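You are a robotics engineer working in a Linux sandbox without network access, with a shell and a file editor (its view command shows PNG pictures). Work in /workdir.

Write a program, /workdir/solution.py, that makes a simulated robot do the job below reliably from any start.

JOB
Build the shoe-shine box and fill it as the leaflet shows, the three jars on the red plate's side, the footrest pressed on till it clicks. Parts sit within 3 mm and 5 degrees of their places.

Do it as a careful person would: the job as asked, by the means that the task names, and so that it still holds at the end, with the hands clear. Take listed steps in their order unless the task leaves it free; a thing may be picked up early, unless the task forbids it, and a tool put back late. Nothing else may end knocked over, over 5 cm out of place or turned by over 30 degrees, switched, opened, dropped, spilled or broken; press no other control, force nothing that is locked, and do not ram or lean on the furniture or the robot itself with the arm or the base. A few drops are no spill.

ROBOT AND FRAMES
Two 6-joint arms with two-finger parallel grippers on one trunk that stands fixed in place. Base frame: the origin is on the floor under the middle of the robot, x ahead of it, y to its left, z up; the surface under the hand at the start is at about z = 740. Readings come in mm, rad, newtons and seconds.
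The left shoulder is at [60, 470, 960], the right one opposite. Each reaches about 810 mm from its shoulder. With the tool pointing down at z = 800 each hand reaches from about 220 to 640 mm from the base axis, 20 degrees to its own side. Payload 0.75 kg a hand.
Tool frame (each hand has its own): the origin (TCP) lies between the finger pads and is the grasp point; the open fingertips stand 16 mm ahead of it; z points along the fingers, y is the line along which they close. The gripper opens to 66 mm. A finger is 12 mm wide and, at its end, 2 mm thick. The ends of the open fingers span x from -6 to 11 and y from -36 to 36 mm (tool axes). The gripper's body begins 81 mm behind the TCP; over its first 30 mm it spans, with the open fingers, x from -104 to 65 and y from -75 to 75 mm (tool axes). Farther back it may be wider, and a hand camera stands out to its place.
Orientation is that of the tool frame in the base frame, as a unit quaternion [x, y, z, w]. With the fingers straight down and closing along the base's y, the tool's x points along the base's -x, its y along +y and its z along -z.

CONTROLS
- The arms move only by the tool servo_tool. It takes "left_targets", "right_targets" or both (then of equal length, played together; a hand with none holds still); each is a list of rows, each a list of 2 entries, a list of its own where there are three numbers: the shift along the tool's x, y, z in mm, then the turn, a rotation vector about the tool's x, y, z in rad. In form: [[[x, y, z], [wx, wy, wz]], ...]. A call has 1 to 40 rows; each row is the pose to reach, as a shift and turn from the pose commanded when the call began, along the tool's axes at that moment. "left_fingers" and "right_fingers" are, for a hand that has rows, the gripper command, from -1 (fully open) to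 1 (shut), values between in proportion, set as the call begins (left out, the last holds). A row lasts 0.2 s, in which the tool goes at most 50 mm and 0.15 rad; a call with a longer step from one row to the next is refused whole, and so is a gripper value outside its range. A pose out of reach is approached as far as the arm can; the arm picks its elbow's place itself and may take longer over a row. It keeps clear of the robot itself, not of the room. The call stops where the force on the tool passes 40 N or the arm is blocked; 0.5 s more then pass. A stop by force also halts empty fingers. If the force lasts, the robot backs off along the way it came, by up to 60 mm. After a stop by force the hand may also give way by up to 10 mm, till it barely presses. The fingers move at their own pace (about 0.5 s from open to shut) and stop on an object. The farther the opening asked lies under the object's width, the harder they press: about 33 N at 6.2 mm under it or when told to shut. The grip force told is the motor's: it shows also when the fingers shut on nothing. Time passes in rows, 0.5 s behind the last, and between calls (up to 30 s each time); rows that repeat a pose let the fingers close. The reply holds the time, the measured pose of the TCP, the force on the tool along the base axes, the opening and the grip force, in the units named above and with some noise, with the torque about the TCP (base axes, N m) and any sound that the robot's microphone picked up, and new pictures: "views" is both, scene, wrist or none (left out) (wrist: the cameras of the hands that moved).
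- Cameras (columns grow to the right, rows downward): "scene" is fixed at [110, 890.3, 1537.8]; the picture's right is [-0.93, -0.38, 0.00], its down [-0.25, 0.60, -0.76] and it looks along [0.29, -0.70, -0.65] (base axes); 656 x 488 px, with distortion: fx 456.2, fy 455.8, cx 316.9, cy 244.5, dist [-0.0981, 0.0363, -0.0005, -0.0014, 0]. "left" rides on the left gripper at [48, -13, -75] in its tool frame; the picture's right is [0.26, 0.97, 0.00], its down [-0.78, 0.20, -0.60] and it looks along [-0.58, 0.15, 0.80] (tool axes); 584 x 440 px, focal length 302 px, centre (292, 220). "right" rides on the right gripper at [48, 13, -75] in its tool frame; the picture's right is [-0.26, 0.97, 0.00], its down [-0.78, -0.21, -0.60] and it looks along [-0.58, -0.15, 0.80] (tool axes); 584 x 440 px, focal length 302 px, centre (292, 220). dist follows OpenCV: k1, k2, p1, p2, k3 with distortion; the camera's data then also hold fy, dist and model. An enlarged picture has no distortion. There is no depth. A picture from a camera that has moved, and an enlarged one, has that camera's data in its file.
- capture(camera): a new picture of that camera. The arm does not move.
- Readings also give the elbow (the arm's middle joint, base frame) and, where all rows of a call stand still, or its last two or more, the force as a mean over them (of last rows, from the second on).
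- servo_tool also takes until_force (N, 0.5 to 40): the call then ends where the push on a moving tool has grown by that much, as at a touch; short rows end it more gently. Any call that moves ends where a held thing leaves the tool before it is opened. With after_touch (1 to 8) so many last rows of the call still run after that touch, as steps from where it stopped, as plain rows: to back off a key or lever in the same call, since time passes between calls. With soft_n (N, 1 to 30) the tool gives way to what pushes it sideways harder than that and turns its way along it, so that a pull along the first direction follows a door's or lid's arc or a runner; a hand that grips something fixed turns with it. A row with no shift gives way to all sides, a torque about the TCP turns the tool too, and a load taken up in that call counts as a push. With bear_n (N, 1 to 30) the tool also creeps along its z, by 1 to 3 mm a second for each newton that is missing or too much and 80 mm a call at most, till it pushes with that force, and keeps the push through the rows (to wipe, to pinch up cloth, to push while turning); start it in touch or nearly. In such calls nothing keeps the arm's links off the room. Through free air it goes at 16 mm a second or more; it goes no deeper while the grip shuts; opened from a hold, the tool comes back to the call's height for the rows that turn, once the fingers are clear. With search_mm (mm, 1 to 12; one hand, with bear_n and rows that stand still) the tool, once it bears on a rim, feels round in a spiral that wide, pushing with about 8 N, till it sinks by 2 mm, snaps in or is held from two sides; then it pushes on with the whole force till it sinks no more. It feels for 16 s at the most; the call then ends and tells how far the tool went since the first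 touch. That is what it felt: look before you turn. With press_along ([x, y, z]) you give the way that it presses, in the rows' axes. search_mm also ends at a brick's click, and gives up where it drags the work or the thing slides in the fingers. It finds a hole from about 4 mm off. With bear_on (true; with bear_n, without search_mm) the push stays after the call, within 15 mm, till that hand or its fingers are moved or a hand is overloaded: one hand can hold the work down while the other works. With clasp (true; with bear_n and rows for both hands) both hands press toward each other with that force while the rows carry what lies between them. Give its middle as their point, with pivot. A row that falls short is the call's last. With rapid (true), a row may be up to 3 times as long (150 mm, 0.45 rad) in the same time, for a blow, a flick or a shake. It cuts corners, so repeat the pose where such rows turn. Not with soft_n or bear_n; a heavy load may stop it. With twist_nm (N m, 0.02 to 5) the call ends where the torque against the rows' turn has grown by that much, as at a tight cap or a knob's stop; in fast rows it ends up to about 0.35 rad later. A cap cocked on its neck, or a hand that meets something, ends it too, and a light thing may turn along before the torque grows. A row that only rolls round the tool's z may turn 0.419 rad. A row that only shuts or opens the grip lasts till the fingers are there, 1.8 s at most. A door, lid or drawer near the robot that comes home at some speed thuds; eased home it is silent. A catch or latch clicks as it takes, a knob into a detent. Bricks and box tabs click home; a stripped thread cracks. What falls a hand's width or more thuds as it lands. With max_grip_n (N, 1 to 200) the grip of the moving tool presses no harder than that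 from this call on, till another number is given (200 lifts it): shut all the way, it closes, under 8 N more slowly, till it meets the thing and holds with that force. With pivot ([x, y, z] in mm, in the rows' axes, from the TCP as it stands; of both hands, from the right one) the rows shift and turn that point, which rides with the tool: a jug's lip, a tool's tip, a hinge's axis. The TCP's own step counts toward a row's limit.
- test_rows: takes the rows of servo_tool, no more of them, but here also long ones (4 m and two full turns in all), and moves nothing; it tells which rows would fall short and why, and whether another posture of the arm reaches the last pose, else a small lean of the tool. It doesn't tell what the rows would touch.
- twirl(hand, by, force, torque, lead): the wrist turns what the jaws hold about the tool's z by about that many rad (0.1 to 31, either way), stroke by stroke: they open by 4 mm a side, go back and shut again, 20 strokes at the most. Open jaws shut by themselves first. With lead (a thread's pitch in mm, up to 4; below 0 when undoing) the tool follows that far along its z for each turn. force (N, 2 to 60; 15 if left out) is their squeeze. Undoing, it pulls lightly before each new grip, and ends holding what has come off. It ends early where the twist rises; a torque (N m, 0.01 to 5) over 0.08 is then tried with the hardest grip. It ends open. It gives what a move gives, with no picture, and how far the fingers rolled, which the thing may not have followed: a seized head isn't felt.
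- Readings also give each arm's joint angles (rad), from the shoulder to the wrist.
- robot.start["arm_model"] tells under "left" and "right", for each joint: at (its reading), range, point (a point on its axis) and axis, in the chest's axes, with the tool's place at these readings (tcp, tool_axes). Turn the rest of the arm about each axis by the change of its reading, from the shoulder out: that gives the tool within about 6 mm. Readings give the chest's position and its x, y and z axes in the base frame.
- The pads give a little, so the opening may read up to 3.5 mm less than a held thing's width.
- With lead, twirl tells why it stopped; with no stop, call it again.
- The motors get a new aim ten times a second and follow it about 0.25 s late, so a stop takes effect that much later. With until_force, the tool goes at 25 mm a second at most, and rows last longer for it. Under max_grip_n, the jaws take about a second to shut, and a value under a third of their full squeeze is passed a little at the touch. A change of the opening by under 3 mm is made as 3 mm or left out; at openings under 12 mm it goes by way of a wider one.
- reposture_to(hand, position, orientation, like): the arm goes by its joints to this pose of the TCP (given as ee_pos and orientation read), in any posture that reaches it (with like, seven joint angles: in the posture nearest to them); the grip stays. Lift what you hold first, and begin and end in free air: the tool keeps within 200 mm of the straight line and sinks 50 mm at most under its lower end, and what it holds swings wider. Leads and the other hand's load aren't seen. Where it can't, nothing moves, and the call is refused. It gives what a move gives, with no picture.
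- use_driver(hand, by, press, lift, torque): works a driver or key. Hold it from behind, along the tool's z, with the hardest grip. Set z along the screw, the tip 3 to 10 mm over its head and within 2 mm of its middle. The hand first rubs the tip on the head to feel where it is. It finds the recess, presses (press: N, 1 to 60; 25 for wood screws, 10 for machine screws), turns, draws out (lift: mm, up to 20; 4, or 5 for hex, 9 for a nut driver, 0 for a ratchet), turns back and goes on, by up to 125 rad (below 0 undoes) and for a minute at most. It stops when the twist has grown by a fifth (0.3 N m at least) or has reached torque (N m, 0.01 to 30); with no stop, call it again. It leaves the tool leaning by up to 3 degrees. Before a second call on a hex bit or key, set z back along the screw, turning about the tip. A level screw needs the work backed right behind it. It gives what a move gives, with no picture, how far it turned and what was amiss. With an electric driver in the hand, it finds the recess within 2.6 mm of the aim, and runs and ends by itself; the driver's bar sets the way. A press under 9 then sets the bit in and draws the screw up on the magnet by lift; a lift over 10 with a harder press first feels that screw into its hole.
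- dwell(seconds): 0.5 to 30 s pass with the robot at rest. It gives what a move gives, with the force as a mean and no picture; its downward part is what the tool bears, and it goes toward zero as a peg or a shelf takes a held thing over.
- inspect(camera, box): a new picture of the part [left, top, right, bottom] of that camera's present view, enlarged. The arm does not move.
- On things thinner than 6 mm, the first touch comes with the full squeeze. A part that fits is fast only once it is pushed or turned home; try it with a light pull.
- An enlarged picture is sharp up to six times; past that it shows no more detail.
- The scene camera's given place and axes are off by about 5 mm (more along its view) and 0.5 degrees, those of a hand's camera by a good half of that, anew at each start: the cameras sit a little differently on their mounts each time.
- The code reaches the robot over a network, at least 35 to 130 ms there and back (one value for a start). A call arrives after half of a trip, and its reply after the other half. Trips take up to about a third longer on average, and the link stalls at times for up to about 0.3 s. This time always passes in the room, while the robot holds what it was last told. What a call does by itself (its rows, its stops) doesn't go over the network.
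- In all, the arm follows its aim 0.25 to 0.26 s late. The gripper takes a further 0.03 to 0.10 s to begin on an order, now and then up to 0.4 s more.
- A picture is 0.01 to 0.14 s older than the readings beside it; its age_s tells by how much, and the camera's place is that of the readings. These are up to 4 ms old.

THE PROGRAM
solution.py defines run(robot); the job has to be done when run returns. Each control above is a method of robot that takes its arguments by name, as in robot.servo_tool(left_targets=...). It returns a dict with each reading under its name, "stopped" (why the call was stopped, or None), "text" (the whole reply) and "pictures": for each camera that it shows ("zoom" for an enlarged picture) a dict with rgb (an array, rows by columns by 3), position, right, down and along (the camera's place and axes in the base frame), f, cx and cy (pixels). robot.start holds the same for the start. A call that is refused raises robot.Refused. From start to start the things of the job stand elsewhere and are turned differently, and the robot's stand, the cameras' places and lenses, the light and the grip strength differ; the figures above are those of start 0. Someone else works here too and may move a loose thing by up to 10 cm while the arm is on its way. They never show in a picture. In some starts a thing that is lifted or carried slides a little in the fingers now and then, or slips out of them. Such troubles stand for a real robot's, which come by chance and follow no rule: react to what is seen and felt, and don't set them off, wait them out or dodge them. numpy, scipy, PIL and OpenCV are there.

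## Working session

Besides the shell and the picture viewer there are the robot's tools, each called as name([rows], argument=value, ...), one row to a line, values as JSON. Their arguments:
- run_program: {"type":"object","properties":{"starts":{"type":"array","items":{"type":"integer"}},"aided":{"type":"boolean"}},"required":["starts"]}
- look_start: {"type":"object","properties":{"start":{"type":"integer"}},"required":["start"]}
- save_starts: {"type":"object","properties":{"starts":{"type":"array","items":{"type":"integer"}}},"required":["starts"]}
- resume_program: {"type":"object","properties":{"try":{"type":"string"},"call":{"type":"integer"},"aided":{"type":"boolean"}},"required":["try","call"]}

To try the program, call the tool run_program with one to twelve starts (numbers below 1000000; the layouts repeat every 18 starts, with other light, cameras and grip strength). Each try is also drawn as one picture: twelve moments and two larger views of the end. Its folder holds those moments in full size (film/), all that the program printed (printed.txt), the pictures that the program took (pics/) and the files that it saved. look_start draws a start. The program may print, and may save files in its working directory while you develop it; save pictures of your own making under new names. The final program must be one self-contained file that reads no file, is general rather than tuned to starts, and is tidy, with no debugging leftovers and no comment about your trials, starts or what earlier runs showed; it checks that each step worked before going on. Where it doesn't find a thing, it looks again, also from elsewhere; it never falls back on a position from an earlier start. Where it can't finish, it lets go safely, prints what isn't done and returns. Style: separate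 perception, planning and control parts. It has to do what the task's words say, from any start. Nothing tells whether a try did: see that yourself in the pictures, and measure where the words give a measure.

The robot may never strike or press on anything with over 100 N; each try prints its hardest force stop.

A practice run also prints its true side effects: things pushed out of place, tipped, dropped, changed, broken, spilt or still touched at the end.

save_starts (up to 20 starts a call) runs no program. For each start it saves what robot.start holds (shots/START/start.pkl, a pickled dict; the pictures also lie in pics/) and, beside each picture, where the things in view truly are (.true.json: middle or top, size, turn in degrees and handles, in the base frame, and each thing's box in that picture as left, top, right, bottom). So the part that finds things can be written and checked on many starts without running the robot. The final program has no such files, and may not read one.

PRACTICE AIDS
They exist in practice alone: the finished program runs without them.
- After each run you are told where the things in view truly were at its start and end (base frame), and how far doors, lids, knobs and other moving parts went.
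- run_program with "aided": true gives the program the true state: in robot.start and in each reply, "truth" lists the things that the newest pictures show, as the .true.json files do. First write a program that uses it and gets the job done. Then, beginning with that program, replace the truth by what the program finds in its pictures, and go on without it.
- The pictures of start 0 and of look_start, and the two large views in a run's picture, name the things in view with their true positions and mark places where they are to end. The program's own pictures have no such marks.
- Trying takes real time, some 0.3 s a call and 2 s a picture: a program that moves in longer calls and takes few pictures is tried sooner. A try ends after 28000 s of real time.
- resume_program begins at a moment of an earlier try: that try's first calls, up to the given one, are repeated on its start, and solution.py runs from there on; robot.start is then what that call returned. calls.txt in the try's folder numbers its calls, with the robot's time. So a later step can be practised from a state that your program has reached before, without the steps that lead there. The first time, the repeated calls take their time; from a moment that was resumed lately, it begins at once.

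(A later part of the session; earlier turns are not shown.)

View /workdir/dev/v/a.png

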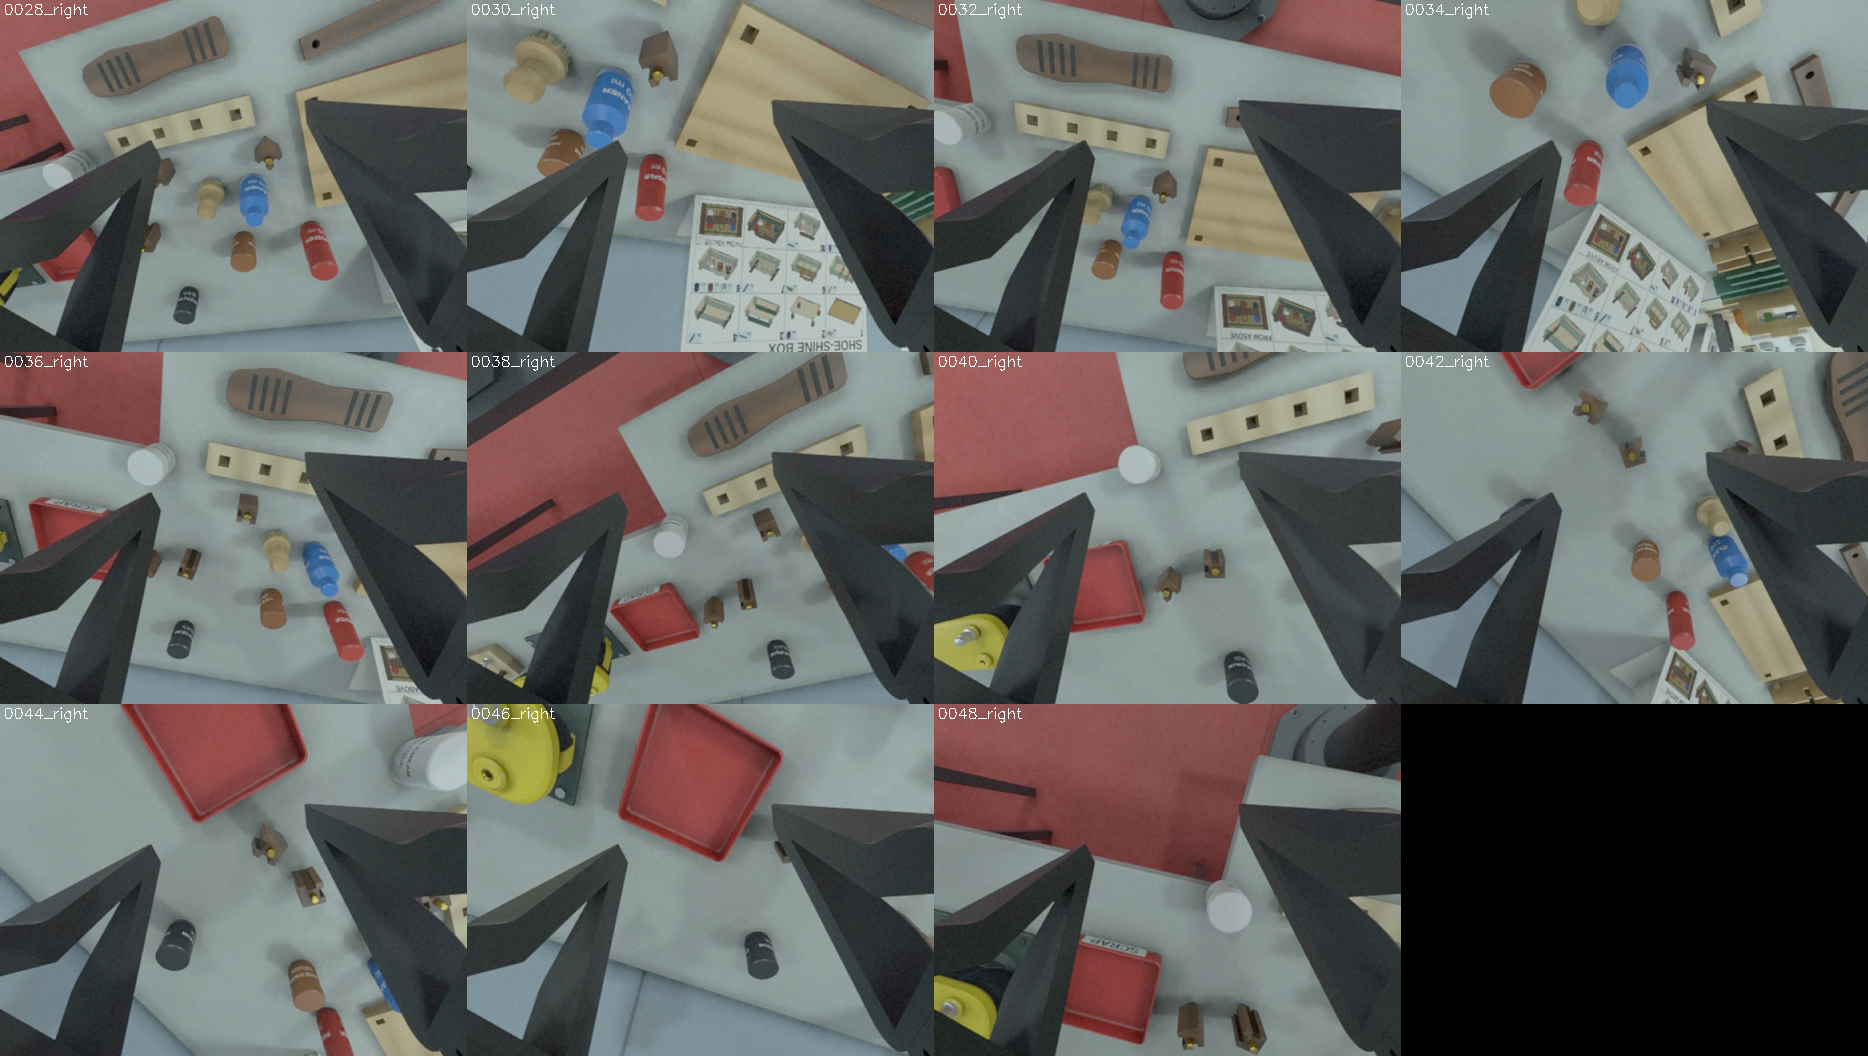

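```bash
cd /workdir; wc -l src/*.py dev/*.py dev/*.sh; cat src/a_geometry.py src/b_robot.py src/c_parts.py
```

```text
   310 src/a_geometry.py
   151 src/b_robot.py
   142 src/c_parts.py
    92 src/d_belief.py
   311 src/e_vision.py
   250 src/f_search.py
   153 src/g_grasps.py
   190 src/h_planning.py
   196 src/i_transfer.py
   181 src/j_control.py
   336 src/k_moves.py
   110 src/l_fitting.py
    99 src/m_job.py
    13 dev/c1.py
    23 dev/c2.py
    21 dev/c3.py
    21 dev/c4.py
    14 dev/e1.py
    28 dev/e2.py
    20 dev/e3.py
    31 dev/e4.py
     9 dev/e5.py
    15 dev/e6.py
    16 dev/e7.py
    28 dev/e8.py
     4 dev/ed.py
   114 dev/fit0.py
    32 dev/g1.py
    25 dev/g10.py
    42 dev/g11.py
    14 dev/g12.py
    24 dev/g2.py
    30 dev/g3.py
     9 dev/g4.py
    23 dev/g5.py
    18 dev/g6.py
     9 dev/g7.py
    15 dev/g8.py
    22 dev/g9.py
   266 dev/geo0.py
     9 dev/j1.py
    16 dev/j10.py
    11 dev/j11.py
    16 dev/j12.py
    11 dev/j2.py
    23 dev/j3.py
    15 dev/j4.py
    12 dev/j5.py
    23 dev/j6.py
    22 dev/j7.py
    12 dev/j8.py
     9 dev/j9.py
    63 dev/mock.py
    22 dev/mont.py
    38 dev/off.py
    15 dev/p1.py
    15 dev/p2.py
    13 dev/p3.py
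    12 dev/p4.py
    13 dev/plan.py
    61 dev/rec.py
    23 dev/s1.py
    20 dev/show.py
    13 dev/sum.py
    24 dev/t1.py
    35 dev/t2.py
    17 dev/t3.py
    10 dev/t4.py
    10 dev/t5.py
    21 dev/t6.py
     7 dev/why.py
    25 dev/x1.py
    16 dev/x2.py
     7 dev/x3.py
    28 dev/x4.py
    15 dev/x5.py
     6 dev/x6.py
    14 dev/x7.py
     3 dev/x8.py
    82 dev/xbase.py
     3 dev/build.sh
     3 dev/dry.sh
     2 dev/dryall.sh
  4222 total
import functools
import itertools

import cv2
import numpy as np
from scipy.sparse.csgraph import dijkstra
from scipy.spatial import ConvexHull
from scipy.spatial.transform import Rotation

# ======================================================================================
# Geometry
# ======================================================================================

RAD = np.pi / 180
UP = np.array([0.0, 0.0, 1.0])


def vec(*values):
    return np.array(values, float)


def norm(v, axis=None):
    return np.linalg.norm(v, axis=axis)


def unit(v):
    v = np.asarray(v, float)
    return v / (np.linalg.norm(v, axis=-1, keepdims=True) + 1e-12)


def wrap(angle, period=2 * np.pi):
    return (angle + period / 2) % period - period / 2


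def rotation(axis, angle):
    """Rotation matrices about the axis 0, 1 or 2, for one angle or an array of them."""
    i, j = (axis + 1) % 3, (axis + 2) % 3
    R = np.zeros(np.shape(angle) + (3, 3))
    R[..., axis, axis] = 1
    R[..., i, i] = R[..., j, j] = np.cos(angle)
    R[..., j, i] = np.sin(angle)
    R[..., i, j] = -R[..., j, i]
    return R


rot_x, rot_y, rot_z = (functools.partial(rotation, axis) for axis in range(3))


def rot_exp(w):
    return cv2.Rodrigues(np.array(w, float))[0]


def rot_log(R):
    return Rotation.from_matrix(R).as_rotvec()


def pose(R=np.eye(3), p=(0, 0, 0)):
    T = np.zeros(np.broadcast_shapes(np.shape(R)[:-2], np.shape(p)[:-1]) + (4, 4))
    T[..., :3, :3] = R
    T[..., :3, 3] = p
    T[..., 3, 3] = 1
    return T


def shift(x=0.0, y=0.0, z=0.0):
    return pose(p=np.stack(np.broadcast_arrays(x, y, z), -1))


def upright(x, y, z, yaw=0.0):
    return shift(x, y, z) @ pose(rot_z(yaw))


def inverse(T):
    R = np.swapaxes(T[..., :3, :3], -1, -2)
    return pose(R, -(R @ T[..., :3, 3:])[..., 0])


def apply(T, points):
    origin = T[:3, 3] if T.ndim == 2 else T[..., None, :3, 3]
    return np.asarray(points, float) @ np.swapaxes(T[..., :3, :3], -1, -2) + origin


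def adjoint(T):
    """Turns a small motion (shift, turn) in the axes of T into the same motion in its parent's."""
    A = np.zeros((6, 6))
    A[:3, :3] = A[3:, 3:] = T[:3, :3]
    A[:3, 3:] = np.cross(T[:3, 3], T[:3, :3].T).T
    return A


def twist(d):
    """The pose that a shift d[:3] and a rotation vector d[3:] describe."""
    return pose(rot_exp(d[3:]), d[:3])


def untwist(T):
    return np.r_[T[:3, 3], rot_log(T[:3, :3])]


def yaw_of(T):
    return float(np.arctan2(T[1, 0] - T[0, 1], T[0, 0] + T[1, 1]))


def tilt_of(T):
    return float(np.arccos(np.clip(T[2, 2], -1, 1)))


def spread(x, y, z, rx, ry, rz):
    """Standard deviations of a pose, given in mm and degrees."""
    return vec(x, y, z, rx * RAD, ry * RAD, rz * RAD)


def leeway(*deviations, at=np.eye(4)):
    """The covariance of a pose that may be off by so many mm and degrees at the pose `at` in it."""
    root = adjoint(at) * spread(*deviations)
    return root @ root.T


class Frame:
    """A pose that rides on a parent frame, or stands in the base frame."""

    def __init__(self, T=None, parent=None):
        self.T = np.eye(4) if T is None else T.copy()
        self.parent = parent

    def world(self):
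        return self.T if self.parent is None else self.parent.world() @ self.T

    def chain(self):
        return [self] + ([] if self.parent is None else self.parent.chain())

    def put(self, T):
        T = T if self.parent is None else inverse(self.parent.world()) @ T
        self.T = twist(untwist(T))

    def attach(self, parent):
        T = self.world()
        self.parent = parent
        self.put(T)

    def motions(self):
        """How the frame moves in the base frame with each of its unknown errors."""
        return adjoint(self.world())

    def correct(self, errors):
        self.T = self.T @ twist(errors)


class Shape:
    """The edges of a thing, as points with tangents, and its volume, as convex solids."""

    def __init__(self):
        self.points = np.zeros((0, 3))
        self.tangents = np.zeros((0, 3))
        self.outward = np.zeros((0, 3))
        self.edge = np.zeros(0, int)
        self.tubes = []
        self.solids = []
        self.corners = []

    def _add_edge(self, points, tangents, outward):
        number = self.edge[-1] + 1 if len(self.edge) else 0
        self.points = np.vstack([self.points, points])
        self.tangents = np.vstack([self.tangents, np.broadcast_to(tangents, points.shape)])
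        self.outward = np.vstack([self.outward, np.broadcast_to(outward, points.shape)])
        self.edge = np.r_[self.edge, np.full(len(points), number)]

    def line(self, a, b, outward=(0, 0, 1)):
        a, b = vec(*a), vec(*b)
        length = norm(b - a)
        margin = min(1.0, 0.3 * length)
        along = np.linspace(margin, length - margin, max(2, int(length)))
        self._add_edge(a + along[:, None] * unit(b - a), unit(b - a), unit(outward))
        return self

    def ring(self, z, radius, x=0.0, y=0.0, facing=1.0):
        """A level circle; a radius below zero makes it the rim of a hole."""
        a = np.linspace(0, 2 * np.pi, max(24, int(6 * abs(radius))), endpoint=False)
        radial = np.c_[np.cos(a), np.sin(a), 0 * a]
        self._add_edge(vec(x, y, z) + radius * radial, np.cross(UP, radial), unit(radial + facing * UP))
        return self

    def outline(self, corners, z, facing=1.0):
        """Edges along a level polygon, whose corners run anticlockwise round the material."""
        for a, b in zip(corners, np.roll(corners, -1, axis=0)):
            self.line((*a, z), (*b, z), unit((b[1] - a[1], a[0] - b[0], 0)) + facing * UP)
        return self

    def solid(self, corners):
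        corners = np.array(corners, float)
        planes = ConvexHull(corners).equations
        _, first = np.unique(planes.round(5), axis=0, return_index=True)
        self.solids.append(planes[first])
        self.corners.append(corners)
        return self

    def block(self, box):
        return self.solid(list(itertools.product(box[0:2], box[2:4], box[4:6])))

    def lathe(self, profile, x=0.0, y=0.0):
        """A round body from (z, radius) pairs."""
        a = np.linspace(0, 2 * np.pi, 16, endpoint=False)
        for (z0, r0), (z1, r1) in zip(profile[:-1], profile[1:]):
            if z1 > z0:
                self.solid([(x + r * np.cos(t), y + r * np.sin(t), z) for z, r in ((z0, r0), (z1, r1)) for t in a])
                self.tubes.append((x, y, z0, r0, z1, r1))
        return self

    def carved(self, add, cut=()):
        """A body of the boxes `add` less the boxes `cut`, each (x0, x1, y0, y1, z0, z1)."""
        boxes = np.array(list(add) + list(cut), float)
        grid = [np.unique(boxes[:, 2 * k:2 * k + 2]) for k in range(3)]
        full = np.zeros([len(g) - 1 for g in grid], bool)
        for n, box in enumerate(boxes):
            full[tuple(slice(*np.searchsorted(grid[k], box[2 * k:2 * k + 2])) for k in range(3))] = n < len(add)
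        self._carved_edges(grid, np.pad(full, 1))
        self._carved_solids(grid, full)
        return self

    def _carved_edges(self, grid, full):
        signs = np.array([[-1, -1], [-1, 1], [1, -1], [1, 1]])
        for k in range(3):
            u, v = [axis for axis in range(3) if axis != k]
            cells = full.transpose(u, v, k)
            for i, j in itertools.product(range(len(grid[u])), range(len(grid[v]))):
                around = [tuple(c) for c in cells[i:i + 2, j:j + 2, 1:-1].reshape(4, -1).T]
                start = 0
                for filled, run in itertools.groupby(around):
                    end = start + len(list(run))
                    if sum(filled) == 1:
                        a, b, outward = np.zeros((3, 3))
                        a[[u, v, k]] = grid[u][i], grid[v][j], grid[k][start]
                        b[[u, v, k]] = grid[u][i], grid[v][j], grid[k][end]
                        outward[[u, v]] = -signs[filled.index(True)]
                        self.line(a, b, outward)
                    start = end

    def _carved_solids(self, grid, full):
        todo = full.copy()
        while todo.any():
            low = np.argwhere(todo)[0]
            span = np.array([low, low + 1])
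            for k, (end, step) in itertools.product(range(3), ((1, 1), (0, -1))):
                while 0 <= span[end, k] + step <= full.shape[k]:
                    span[end, k] += step
                    if not full[tuple(map(slice, *span))].all():
                        span[end, k] -= step
                        break
            todo[tuple(map(slice, *span))] = False
            self.block([grid[k][span[end, k]] for k in range(3) for end in (0, 1)])

    def done(self):
        corners = np.vstack(self.corners)
        self.low, self.high = corners.min(0), corners.max(0)
        self.middle = (self.low + self.high) / 2
        self.radius = norm(self.high - self.low) / 2
        self.planes = np.vstack(self.solids)
        self.first_plane = np.cumsum([0] + [len(s) for s in self.solids[:-1]])
        return self

    def skin(self, spacing):
        """Points all over the surface, about `spacing` apart."""
        points = [np.vstack(self.corners)]
        for corners in self.corners:
            for a, b, c in corners[ConvexHull(corners).simplices]:
                n = int(2 * max(norm(a - b), norm(b - c), norm(a - c)) / spacing) + 1
                i, j = np.triu_indices(n + 1)
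                points.append(a + np.outer(i / n, b - a) + np.outer(1 - j / n, c - a))
        points = np.vstack(points)
        points = points[self.distance(points) > -0.01]
        return points[np.unique((points / spacing).round(), axis=0, return_index=True)[1]]

    def spots(self):
        """Some points spread evenly through the volume."""
        points = np.random.default_rng(0).uniform(self.low, self.high, (3000, 3))
        return points[self.distance(points) < 0][:120]

    def contour(self, eye):
        """Edge points, tangents, outward directions and edge numbers as seen from `eye`."""
        parts = [(self.points, self.tangents, self.outward, self.edge)]
        for n, (x, y, z0, r0, z1, r1) in enumerate(self.tubes):
            slope = (r1 - r0) / (z1 - z0)
            away = np.hypot(eye[0] - x, eye[1] - y)
            reach = r0 + slope * (eye[2] - z0)
            if abs(reach) >= away or z1 - z0 < 3:
                continue
            z = np.linspace(z0 + 0.7, z1 - 0.7, int(z1 - z0))
            for side in (0, 1):
                a = np.arctan2(eye[1] - y, eye[0] - x) + (2 * side - 1) * np.arccos(reach / away)
                radial = vec(np.cos(a), np.sin(a), 0)
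                points = vec(x, y, 0) + np.outer(r0 + slope * (z - z0), radial) + np.outer(z, UP)
                parts.append((points, np.tile(unit(UP + slope * radial), (len(z), 1)),
                              np.tile(radial, (len(z), 1)), np.full(len(z), 1000 + 2 * n + side)))
        return [np.concatenate(column) for column in zip(*parts)]

    def crossing(self, points, eye):
        """How many mm of the way from each point to `eye` lie inside the shape."""
        a = points @ self.planes[:, :3].T + self.planes[:, 3]
        b = self.planes[:, :3] @ eye + self.planes[:, 3]
        slope = np.where(np.abs(a - b) < 1e-9, 1e-9, a - b)
        t = a / slope
        enter = np.maximum.reduceat(np.where(slope > 0, t, 0), self.first_plane, axis=1).clip(0, None)
        leave = np.minimum.reduceat(np.where(slope < 0, t, 1), self.first_plane, axis=1).clip(None, 1)
        return (leave - enter).clip(0, None).max(1) * norm(points - eye, 1)

    def distance(self, points):
        """A lower bound of each point's distance from the shape, below zero inside it."""
        a = points @ self.planes[:, :3].T + self.planes[:, 3]
        return np.maximum.reduceat(a, self.first_plane, axis=1).min(1)


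# ======================================================================================
# The robot's build
# ======================================================================================

SIDES = ("left", "right")
SHOULDER = {"left": vec(60, 470, 960), "right": vec(60, -470, 960)}
HANDED = {"left": -1.0, "right": 1.0}
ELBOW_OFFSET, FOREARM, HAND_LENGTH = vec(60, 0, 300), 300.0, 199.8
JOINT_AXES = (2, 1, 1, 0, 1, 0)
JOINT_LOW = vec(-0.9, -1.7, 0.26, -2.9, 0.2, -2.95)
JOINT_HIGH = vec(2.2, 1.208, 2.7, 2.9, 2.1, 2.95)
FLANGE = pose(rot_y(np.pi / 2), (HAND_LENGTH, 0, 0))
FINGERS_DOWN = np.diag([-1.0, 1.0, -1.0])
FINGER_TIP = vec(3.3, 0, 16)
FULL_GAP = 66.0
CAMERA_MOUNT = {"left": pose(rot_exp(vec(-31.2, -24.0, 72.42) * RAD), (48.3, -13, -74.8)),
                "right": pose(rot_exp(vec(-25.7, -33.42, 100.8) * RAD), (48.3, 13, -74.8))}
FOCAL, PICTURE_SIZE = 302.1, vec(584, 440)


def joint_frames(side, q):
    """The frames behind the six joints and, last, the tool's; q may hold many postures."""
    q = np.asarray(q, float)
    places = (SHOULDER[side], (0, 0, 0), ELBOW_OFFSET, (FOREARM, 0, 0), (0, 0, 0), (0, 0, 0))
    frames = [np.eye(4)]
    for k, (axis, place) in enumerate(zip(JOINT_AXES, places)):
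        angle = q[..., k] * (1 if axis == 1 else HANDED[side]) - (k == 2) * np.pi / 2
        frames.append(frames[-1] @ pose(rotation(axis, angle), place))
    return frames[1:] + [frames[-1] @ FLANGE]


def tool_pose(side, q):
    return joint_frames(side, q)[-1]


def joint_motions(side, q):
    """The tool's motion (shift at the base's origin, turn) for each joint, as columns."""
    return np.array([adjoint(T)[:, 3 + axis] * (1 if axis == 1 else HANDED[side])
                     for T, axis in zip(joint_frames(side, q), JOINT_AXES)]).T


def joints_for(side, T):
    """The elbow-up postures for the tool poses T; out of reach, the elbow is straight."""
    upper = norm(ELBOW_OFFSET)
    bend = np.arctan2(ELBOW_OFFSET[0], ELBOW_OFFSET[2])
    wrist = T[..., :3, 3] - HAND_LENGTH * T[..., :3, 2] - SHOULDER[side]
    d = norm(wrist, -1)
    waist = np.arctan2(wrist[..., 1], wrist[..., 0])
    shoulder = (np.arccos(wrist[..., 2] / d) - bend
                - np.arccos(np.clip((upper ** 2 + d ** 2 - FOREARM ** 2) / (2 * upper * d), -1, 1)))
    elbow = np.pi + bend - np.arccos(np.clip((upper ** 2 + FOREARM ** 2 - d ** 2) / (2 * upper * FOREARM), -1, 1))
    M = rot_y(np.pi / 2 - shoulder - elbow) @ rot_z(-waist) @ T[..., :3, :3] @ FLANGE[:3, :3].T
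    g = HANDED[side]
    return np.stack([g * waist, shoulder, elbow, g * np.arctan2(M[..., 1, 0], -M[..., 2, 0]),
                     np.arccos(np.clip(M[..., 0, 0], -1, 1)), g * np.arctan2(M[..., 0, 1], M[..., 0, 2])], -1)


def joint_room(q):
    """About how far, in rad, a posture is from the ends of the joints' useful ranges."""
    return np.minimum((q - JOINT_LOW) / (1, 1, 1.8, 1, 1, 1), (JOINT_HIGH - q) / (1, 1.27, 1, 1, 1, 1)).min(-1)


def weight_torques(q):
    """What the arm's own weight puts on each joint, in N m."""
    _, shoulder, elbow, roll, pitch, _ = np.moveaxis(q, -1, 0)
    sin, cos = np.sin(shoulder + elbow), np.cos(shoulder + elbow)
    hand = 90 * (sin * np.cos(pitch) + cos * np.cos(roll) * np.sin(pitch))
    forearm = hand + 1.5 * FOREARM * sin
    upper = forearm + 2.5 * (ELBOW_OFFSET[0] * np.cos(shoulder) + ELBOW_OFFSET[2] * np.sin(shoulder))
    wrist = 90 * (sin * np.cos(roll) * np.cos(pitch) + cos * np.sin(pitch))
    return 0.008 * np.stack([0 * hand, upper, forearm, -90 * sin * np.sin(roll) * np.sin(pitch), wrist, 0 * hand], -1)


def tool_turn(heading, lean):
    """The tool's axes with the fingers down and leaning forward, toward the compass `heading`."""
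    return rot_z(heading) @ rot_y(-np.asarray(lean)) @ FINGERS_DOWN


def finger_shape(sign):
    """One finger, with the inner face of its tip at y = 0."""
    def section(z, x0, x1, y0, y1):
        return np.array([(x0, y0, z), (x1, y0, z), (x1, y1, z), (x0, y1, z)]) * (1, sign, 1)

    tip, middle = section(16, -1.54, 8.25, 0, 2.16), section(-25, -15.57, 16.89, 3.72, 18.86)
    root = section(-60, -28, 28, 6.9, 30)
    shape = Shape().line(tip[0], tip[1])
    for k in (0, 2):
        shape.line(tip[k], middle[k] + 0.3 * (middle[k] - tip[k]), middle[k] - middle.mean(0))
    shape.solid(np.r_[tip, middle]).solid(np.r_[middle, root])
    return shape.solid(np.r_[root, section(-80, -18, 23, 6.9, 30)]).done()


FINGER_SHAPES = {sign: finger_shape(sign) for sign in (-1, 1)}
PALM_SHAPE = (Shape().block((-16, 28, -77, 77, -105, -80)).block((28, 66, -36, 36, -108, -74))
              .block((-112, -38, -28, 28, -145, -101)).block((-38, 38, -36, 36, -235, -100)).done())
FOREARM_SHAPE = Shape().block((-35, FOREARM, -36, 36, -28, 28)).done()
UPPER_ARM_SHAPE = Shape().block((-30, 30, -45, 45, 0, 330)).block((-30, 90, -45, 45, 270, 330)).done()


class Linkage(Frame):
    """Where a tool truly is: its reading, corrected for the errors of the arm's build.

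    The errors are the joints' offsets, their sag under the arm's weight, a rest that changes
    as the arm moves, and the shoulder's own place.
    """

    OFFSET, SAG, REST, BASE = slice(0, 6), slice(6, 12), slice(12, 18), slice(18, 24)
    REST_SPREAD = vec(0.04, 0.04, 0.05, 0.07, 0.07, 0.07) * RAD
    SPREAD = np.r_[np.full(6, 1.5 * RAD), vec(0, 0.001, 0.002, 0.004, 0.004, 0), REST_SPREAD,
                   spread(3, 3, 3, 0.2, 0.2, 0.01)]

    def __init__(self, side):
        super().__init__()
        self.side = side
        self.errors = np.zeros(len(self.SPREAD))
        self.q = np.zeros(6)

    def offsets(self, q):
        e = self.errors
        return e[self.OFFSET] + e[self.SAG] * weight_torques(q) + e[self.REST]

    def base(self):
        return pose(p=SHOULDER[self.side]) @ twist(self.errors[self.BASE]) @ pose(p=-SHOULDER[self.side])

    def true_pose(self, q):
        return self.base() @ tool_pose(self.side, q + self.offsets(q))

    def readings_for(self, T):
        """The joint readings at which the tool truly has the pose T."""
        q = joints_for(self.side, inverse(self.base()) @ T)
        return q - self.offsets(q - self.errors[self.OFFSET])

    def note(self, q, belief):
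        """Takes new joint readings; the rest of the error fades with the way gone."""
        kept, fresh = np.ones(len(self.errors)), np.zeros(len(self.errors))
        kept[self.REST] = np.exp(-norm(q - self.q))
        fresh[self.REST] = self.REST_SPREAD * np.sqrt(1 - kept[self.REST] ** 2)
        belief.fade(self, kept, fresh)
        self.q = q
        self.correct(self.errors * (kept - 1))

    def motions(self):
        joints = adjoint(self.base()) @ joint_motions(self.side, self.q + self.offsets(self.q))
        return np.c_[joints, joints * weight_torques(self.q), joints,
                     adjoint(pose(p=SHOULDER[self.side]))]

    def correct(self, errors):
        self.errors = self.errors + errors
        self.T = self.true_pose(self.q)


# ======================================================================================
# The kit
# ======================================================================================

TABLE_Z = 740.0
RACK_PITCH, RACK_BASE = 40.0, 6.0
WALL = 46.0
POST_X, POST_Y, DIVIDER_X = 125.0, 78.0, 40.0
ITEM_X, ITEM_Y = 79.0, 39.0
QUARTERS = np.arange(4) * np.pi / 2
HALVES = np.arange(2) * np.pi


def square(x, y, half, z0, z1):
    return x - half, x + half, y - half, y + half, z0, z1


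def floor_shape():
    holes = [square(x, y, 7.4, -12, 0) for x in (-POST_X, POST_X) for y in (-POST_Y, POST_Y)]
    return Shape().carved([(-145, 145, -98, 98, -17, 0)], holes).done()


def post_shape():
    shape = Shape().carved([square(0, 0, 14, 0, 46), square(0, 0, 6.9, -12, 0)],
                           [(8, 14, -5.6, 5.6, 0, 46), (-5.6, 5.6, 8, 14, 0, 46)])
    return shape.lathe([(46, 4.5), (56.5, 4.5), (58, 3)]).done()


def panel_shape(half, grooves, width):
    return Shape().carved([(-half, half, -5, 5, 0, WALL)],
                          [(x - width / 2, x + width / 2, 1, 5, 0, WALL) for x in grooves]).done()


def divider_shape():
    return Shape().carved([(-76.5, 76.5, -3, 3, 0, WALL)], [(-5.6, 5.6, -3, 3, 22, WALL)]).done()


def handle_shape():
    slots = [(x - 3.6, x + 3.6, -5, 5, 0, 23.2) for x in (-DIVIDER_X, DIVIDER_X)]
    return Shape().carved([(-123.5, 123.5, -5, 5, 0, WALL), (-80, 80, -5, 5, 0, 125), (-30, 30, -5, 5, 0, 135)],
                          slots + [(-42, 42, -5, 5, 74, 102)]).done()


def rail_shape():
    shape = Shape().carved([(-95, 95, -14, 14, 0, 12)])
    return shape.ring(12, -5.2, -POST_Y).ring(12, -5.2, POST_Y).done()


def round_shape(profile, rims):
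    shape = Shape().lathe(profile).ring(0.5, profile[0][1], facing=-1)
    for z, radius in rims:
        shape.ring(z, radius)
    return shape.done()


def footrest_shape():
    half = np.array([(-100, 12), (-96, 19.5), (-88, 22.5), (-60, 22), (-18.5, 19.3), (20, 24.5), (50, 28),
                     (74, 25.5), (92, 19), (101, 11), (104.5, 3)])
    rim = np.r_[half * (1, -1), half[::-1]]
    shape = Shape().outline(rim, 21)
    for part in (rim[rim[:, 0] <= -18.5], rim[rim[:, 0] >= -18.5]):
        shape.solid([(x, y, z) for x, y in part for z in (11, 21)])
    for x in (-80, -66, -52, 30, 44, 58, 72):
        shape.outline(vec((-3, -19), (-3, 19), (3, 19), (3, -19)) + (x, 0), 21.7)
    return shape.block((-34, 34, -9, 9, 0, 11)).done()


def holder_shape():
    holes = [square(x, 0, 8, 3, 16) for x in (-90, -30, 30, 90)]
    return Shape().carved([(-108.3, 108.3, -22, 22, 0, 16)], holes).done()


def leaflet_shape():
    sheet = np.array([(0, -215, 2), (0, 215, 2), (147, 215, 257), (147, -215, 257)])
    shape = Shape().solid(np.r_[sheet, sheet + (4, 0, -2)])
    for a, b in zip(sheet, np.roll(sheet, 1, axis=0)):
        shape.line(a, b, (a + b) / 2 - sheet.mean(0))
    return shape.done()


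class Kind:
    """What the things of one name have in common.

    `same` lists the turns about z that leave such a thing as it is (None: it is round), and
    `alike` those that change only a detail.
    """

    def __init__(self, name, shape, colour, same=(0.0,), alike=(0.0,)):
        self.name, self.shape, self.colour = name, shape, colour
        self.round = same is None
        self.same = np.arange(24) * np.pi / 12 if self.round else np.array(same)
        self.alike = np.array(alike)


JAR_SHAPE = round_shape([(0, 23), (48, 23), (48, 23.5), (61, 23.5), (62, 22.5)], [(61.6, 23.1)])
FLOOR = Kind("box floor", floor_shape(), "tan", alike=HALVES)
POST = Kind("corner post", post_shape(), "walnut", alike=QUARTERS)
LONG_PANEL = Kind("long panel", panel_shape(116.5, (-DIVIDER_X, DIVIDER_X), 7.2), "green", alike=HALVES)
SHORT_PANEL = Kind("short panel", panel_shape(69.5, (0,), 11.2), "green", alike=HALVES)
DIVIDER = Kind("divider", divider_shape(), "tan", same=HALVES)
HANDLE = Kind("handle board", handle_shape(), "tan", same=HALVES)
RAIL = Kind("rail", rail_shape(), "walnut", same=HALVES)
BLACK_JAR = Kind("black jar", JAR_SHAPE, "black", None)
BROWN_JAR = Kind("brown jar", JAR_SHAPE, "brown", None)
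WHITE_JAR = Kind("white jar", JAR_SHAPE, "white", None)
BOTTLE = Kind("bottle", round_shape([(0, 22), (72, 22), (82, 12.3), (103, 12.3)], [(103, 12)]), "blue", None)
BRUSH = Kind("brush", round_shape([(0, 20.5), (18, 20.5), (18, 22.5), (30, 22.5), (30, 9), (54, 9), (60, 14.5),
                                   (66, 15), (74, 14.5), (82, 9.5)], [(30, 22.3)]), "tan", None)
CAN = Kind("can", round_shape([(0, 21.7), (100, 21.7)], [(100, 21.3)]), "red", None)
FOOTREST = Kind("footrest", footrest_shape(), "walnut", alike=HALVES)
HOLDER = Kind("post holder", holder_shape(), "tan", same=HALVES)
LEAFLET = Kind("leaflet", leaflet_shape(), "white")
BOARDS = (LONG_PANEL, SHORT_PANEL, DIVIDER, HANDLE)
KIT = {LONG_PANEL: 2, SHORT_PANEL: 2, HANDLE: 1, DIVIDER: 2, LEAFLET: 1, HOLDER: 1, FOOTREST: 1, RAIL: 2,
       BOTTLE: 1, CAN: 1, BRUSH: 1, BROWN_JAR: 1, BLACK_JAR: 1, POST: 4, WHITE_JAR: 1}
NEEDED = {kind: number for kind, number in KIT.items() if kind not in (LEAFLET, HOLDER)}
FINGER = {sign: Kind("finger", shape, "black") for sign, shape in FINGER_SHAPES.items()}
PALM = Kind("palm", PALM_SHAPE, "black")
LOWER_LINK = Kind("forearm", FOREARM_SHAPE, "black")
UPPER_LINK = Kind("upper arm", UPPER_ARM_SHAPE, "black")


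class Body(Frame):
    """A thing of some kind at some pose."""

    def __init__(self, kind, T=None, parent=None):
        super().__init__(T, parent)
        self.kind, self.shape = kind, kind.shape


def wobble(body, size):
    """The covariance of a move that takes a body's corners about `size` mm from their places."""
    x, y, z = np.maximum(-body.shape.low, body.shape.high)
    angles = size / np.maximum(np.hypot((y, x, x), (z, z, y)), 40) / RAD
    return leeway(0.7 * size, 0.7 * size, 0.5 * size, *angles)


def swivel(held, times=1.0):
    """The covariance of the move that a light knock gives a thing between the fingertips."""
    return times ** 2 * leeway(0.3, 0.06, 0.3, 0.13, 2.5, 0.13, at=inverse(held.T) @ shift(2.5, 0, 11))
```

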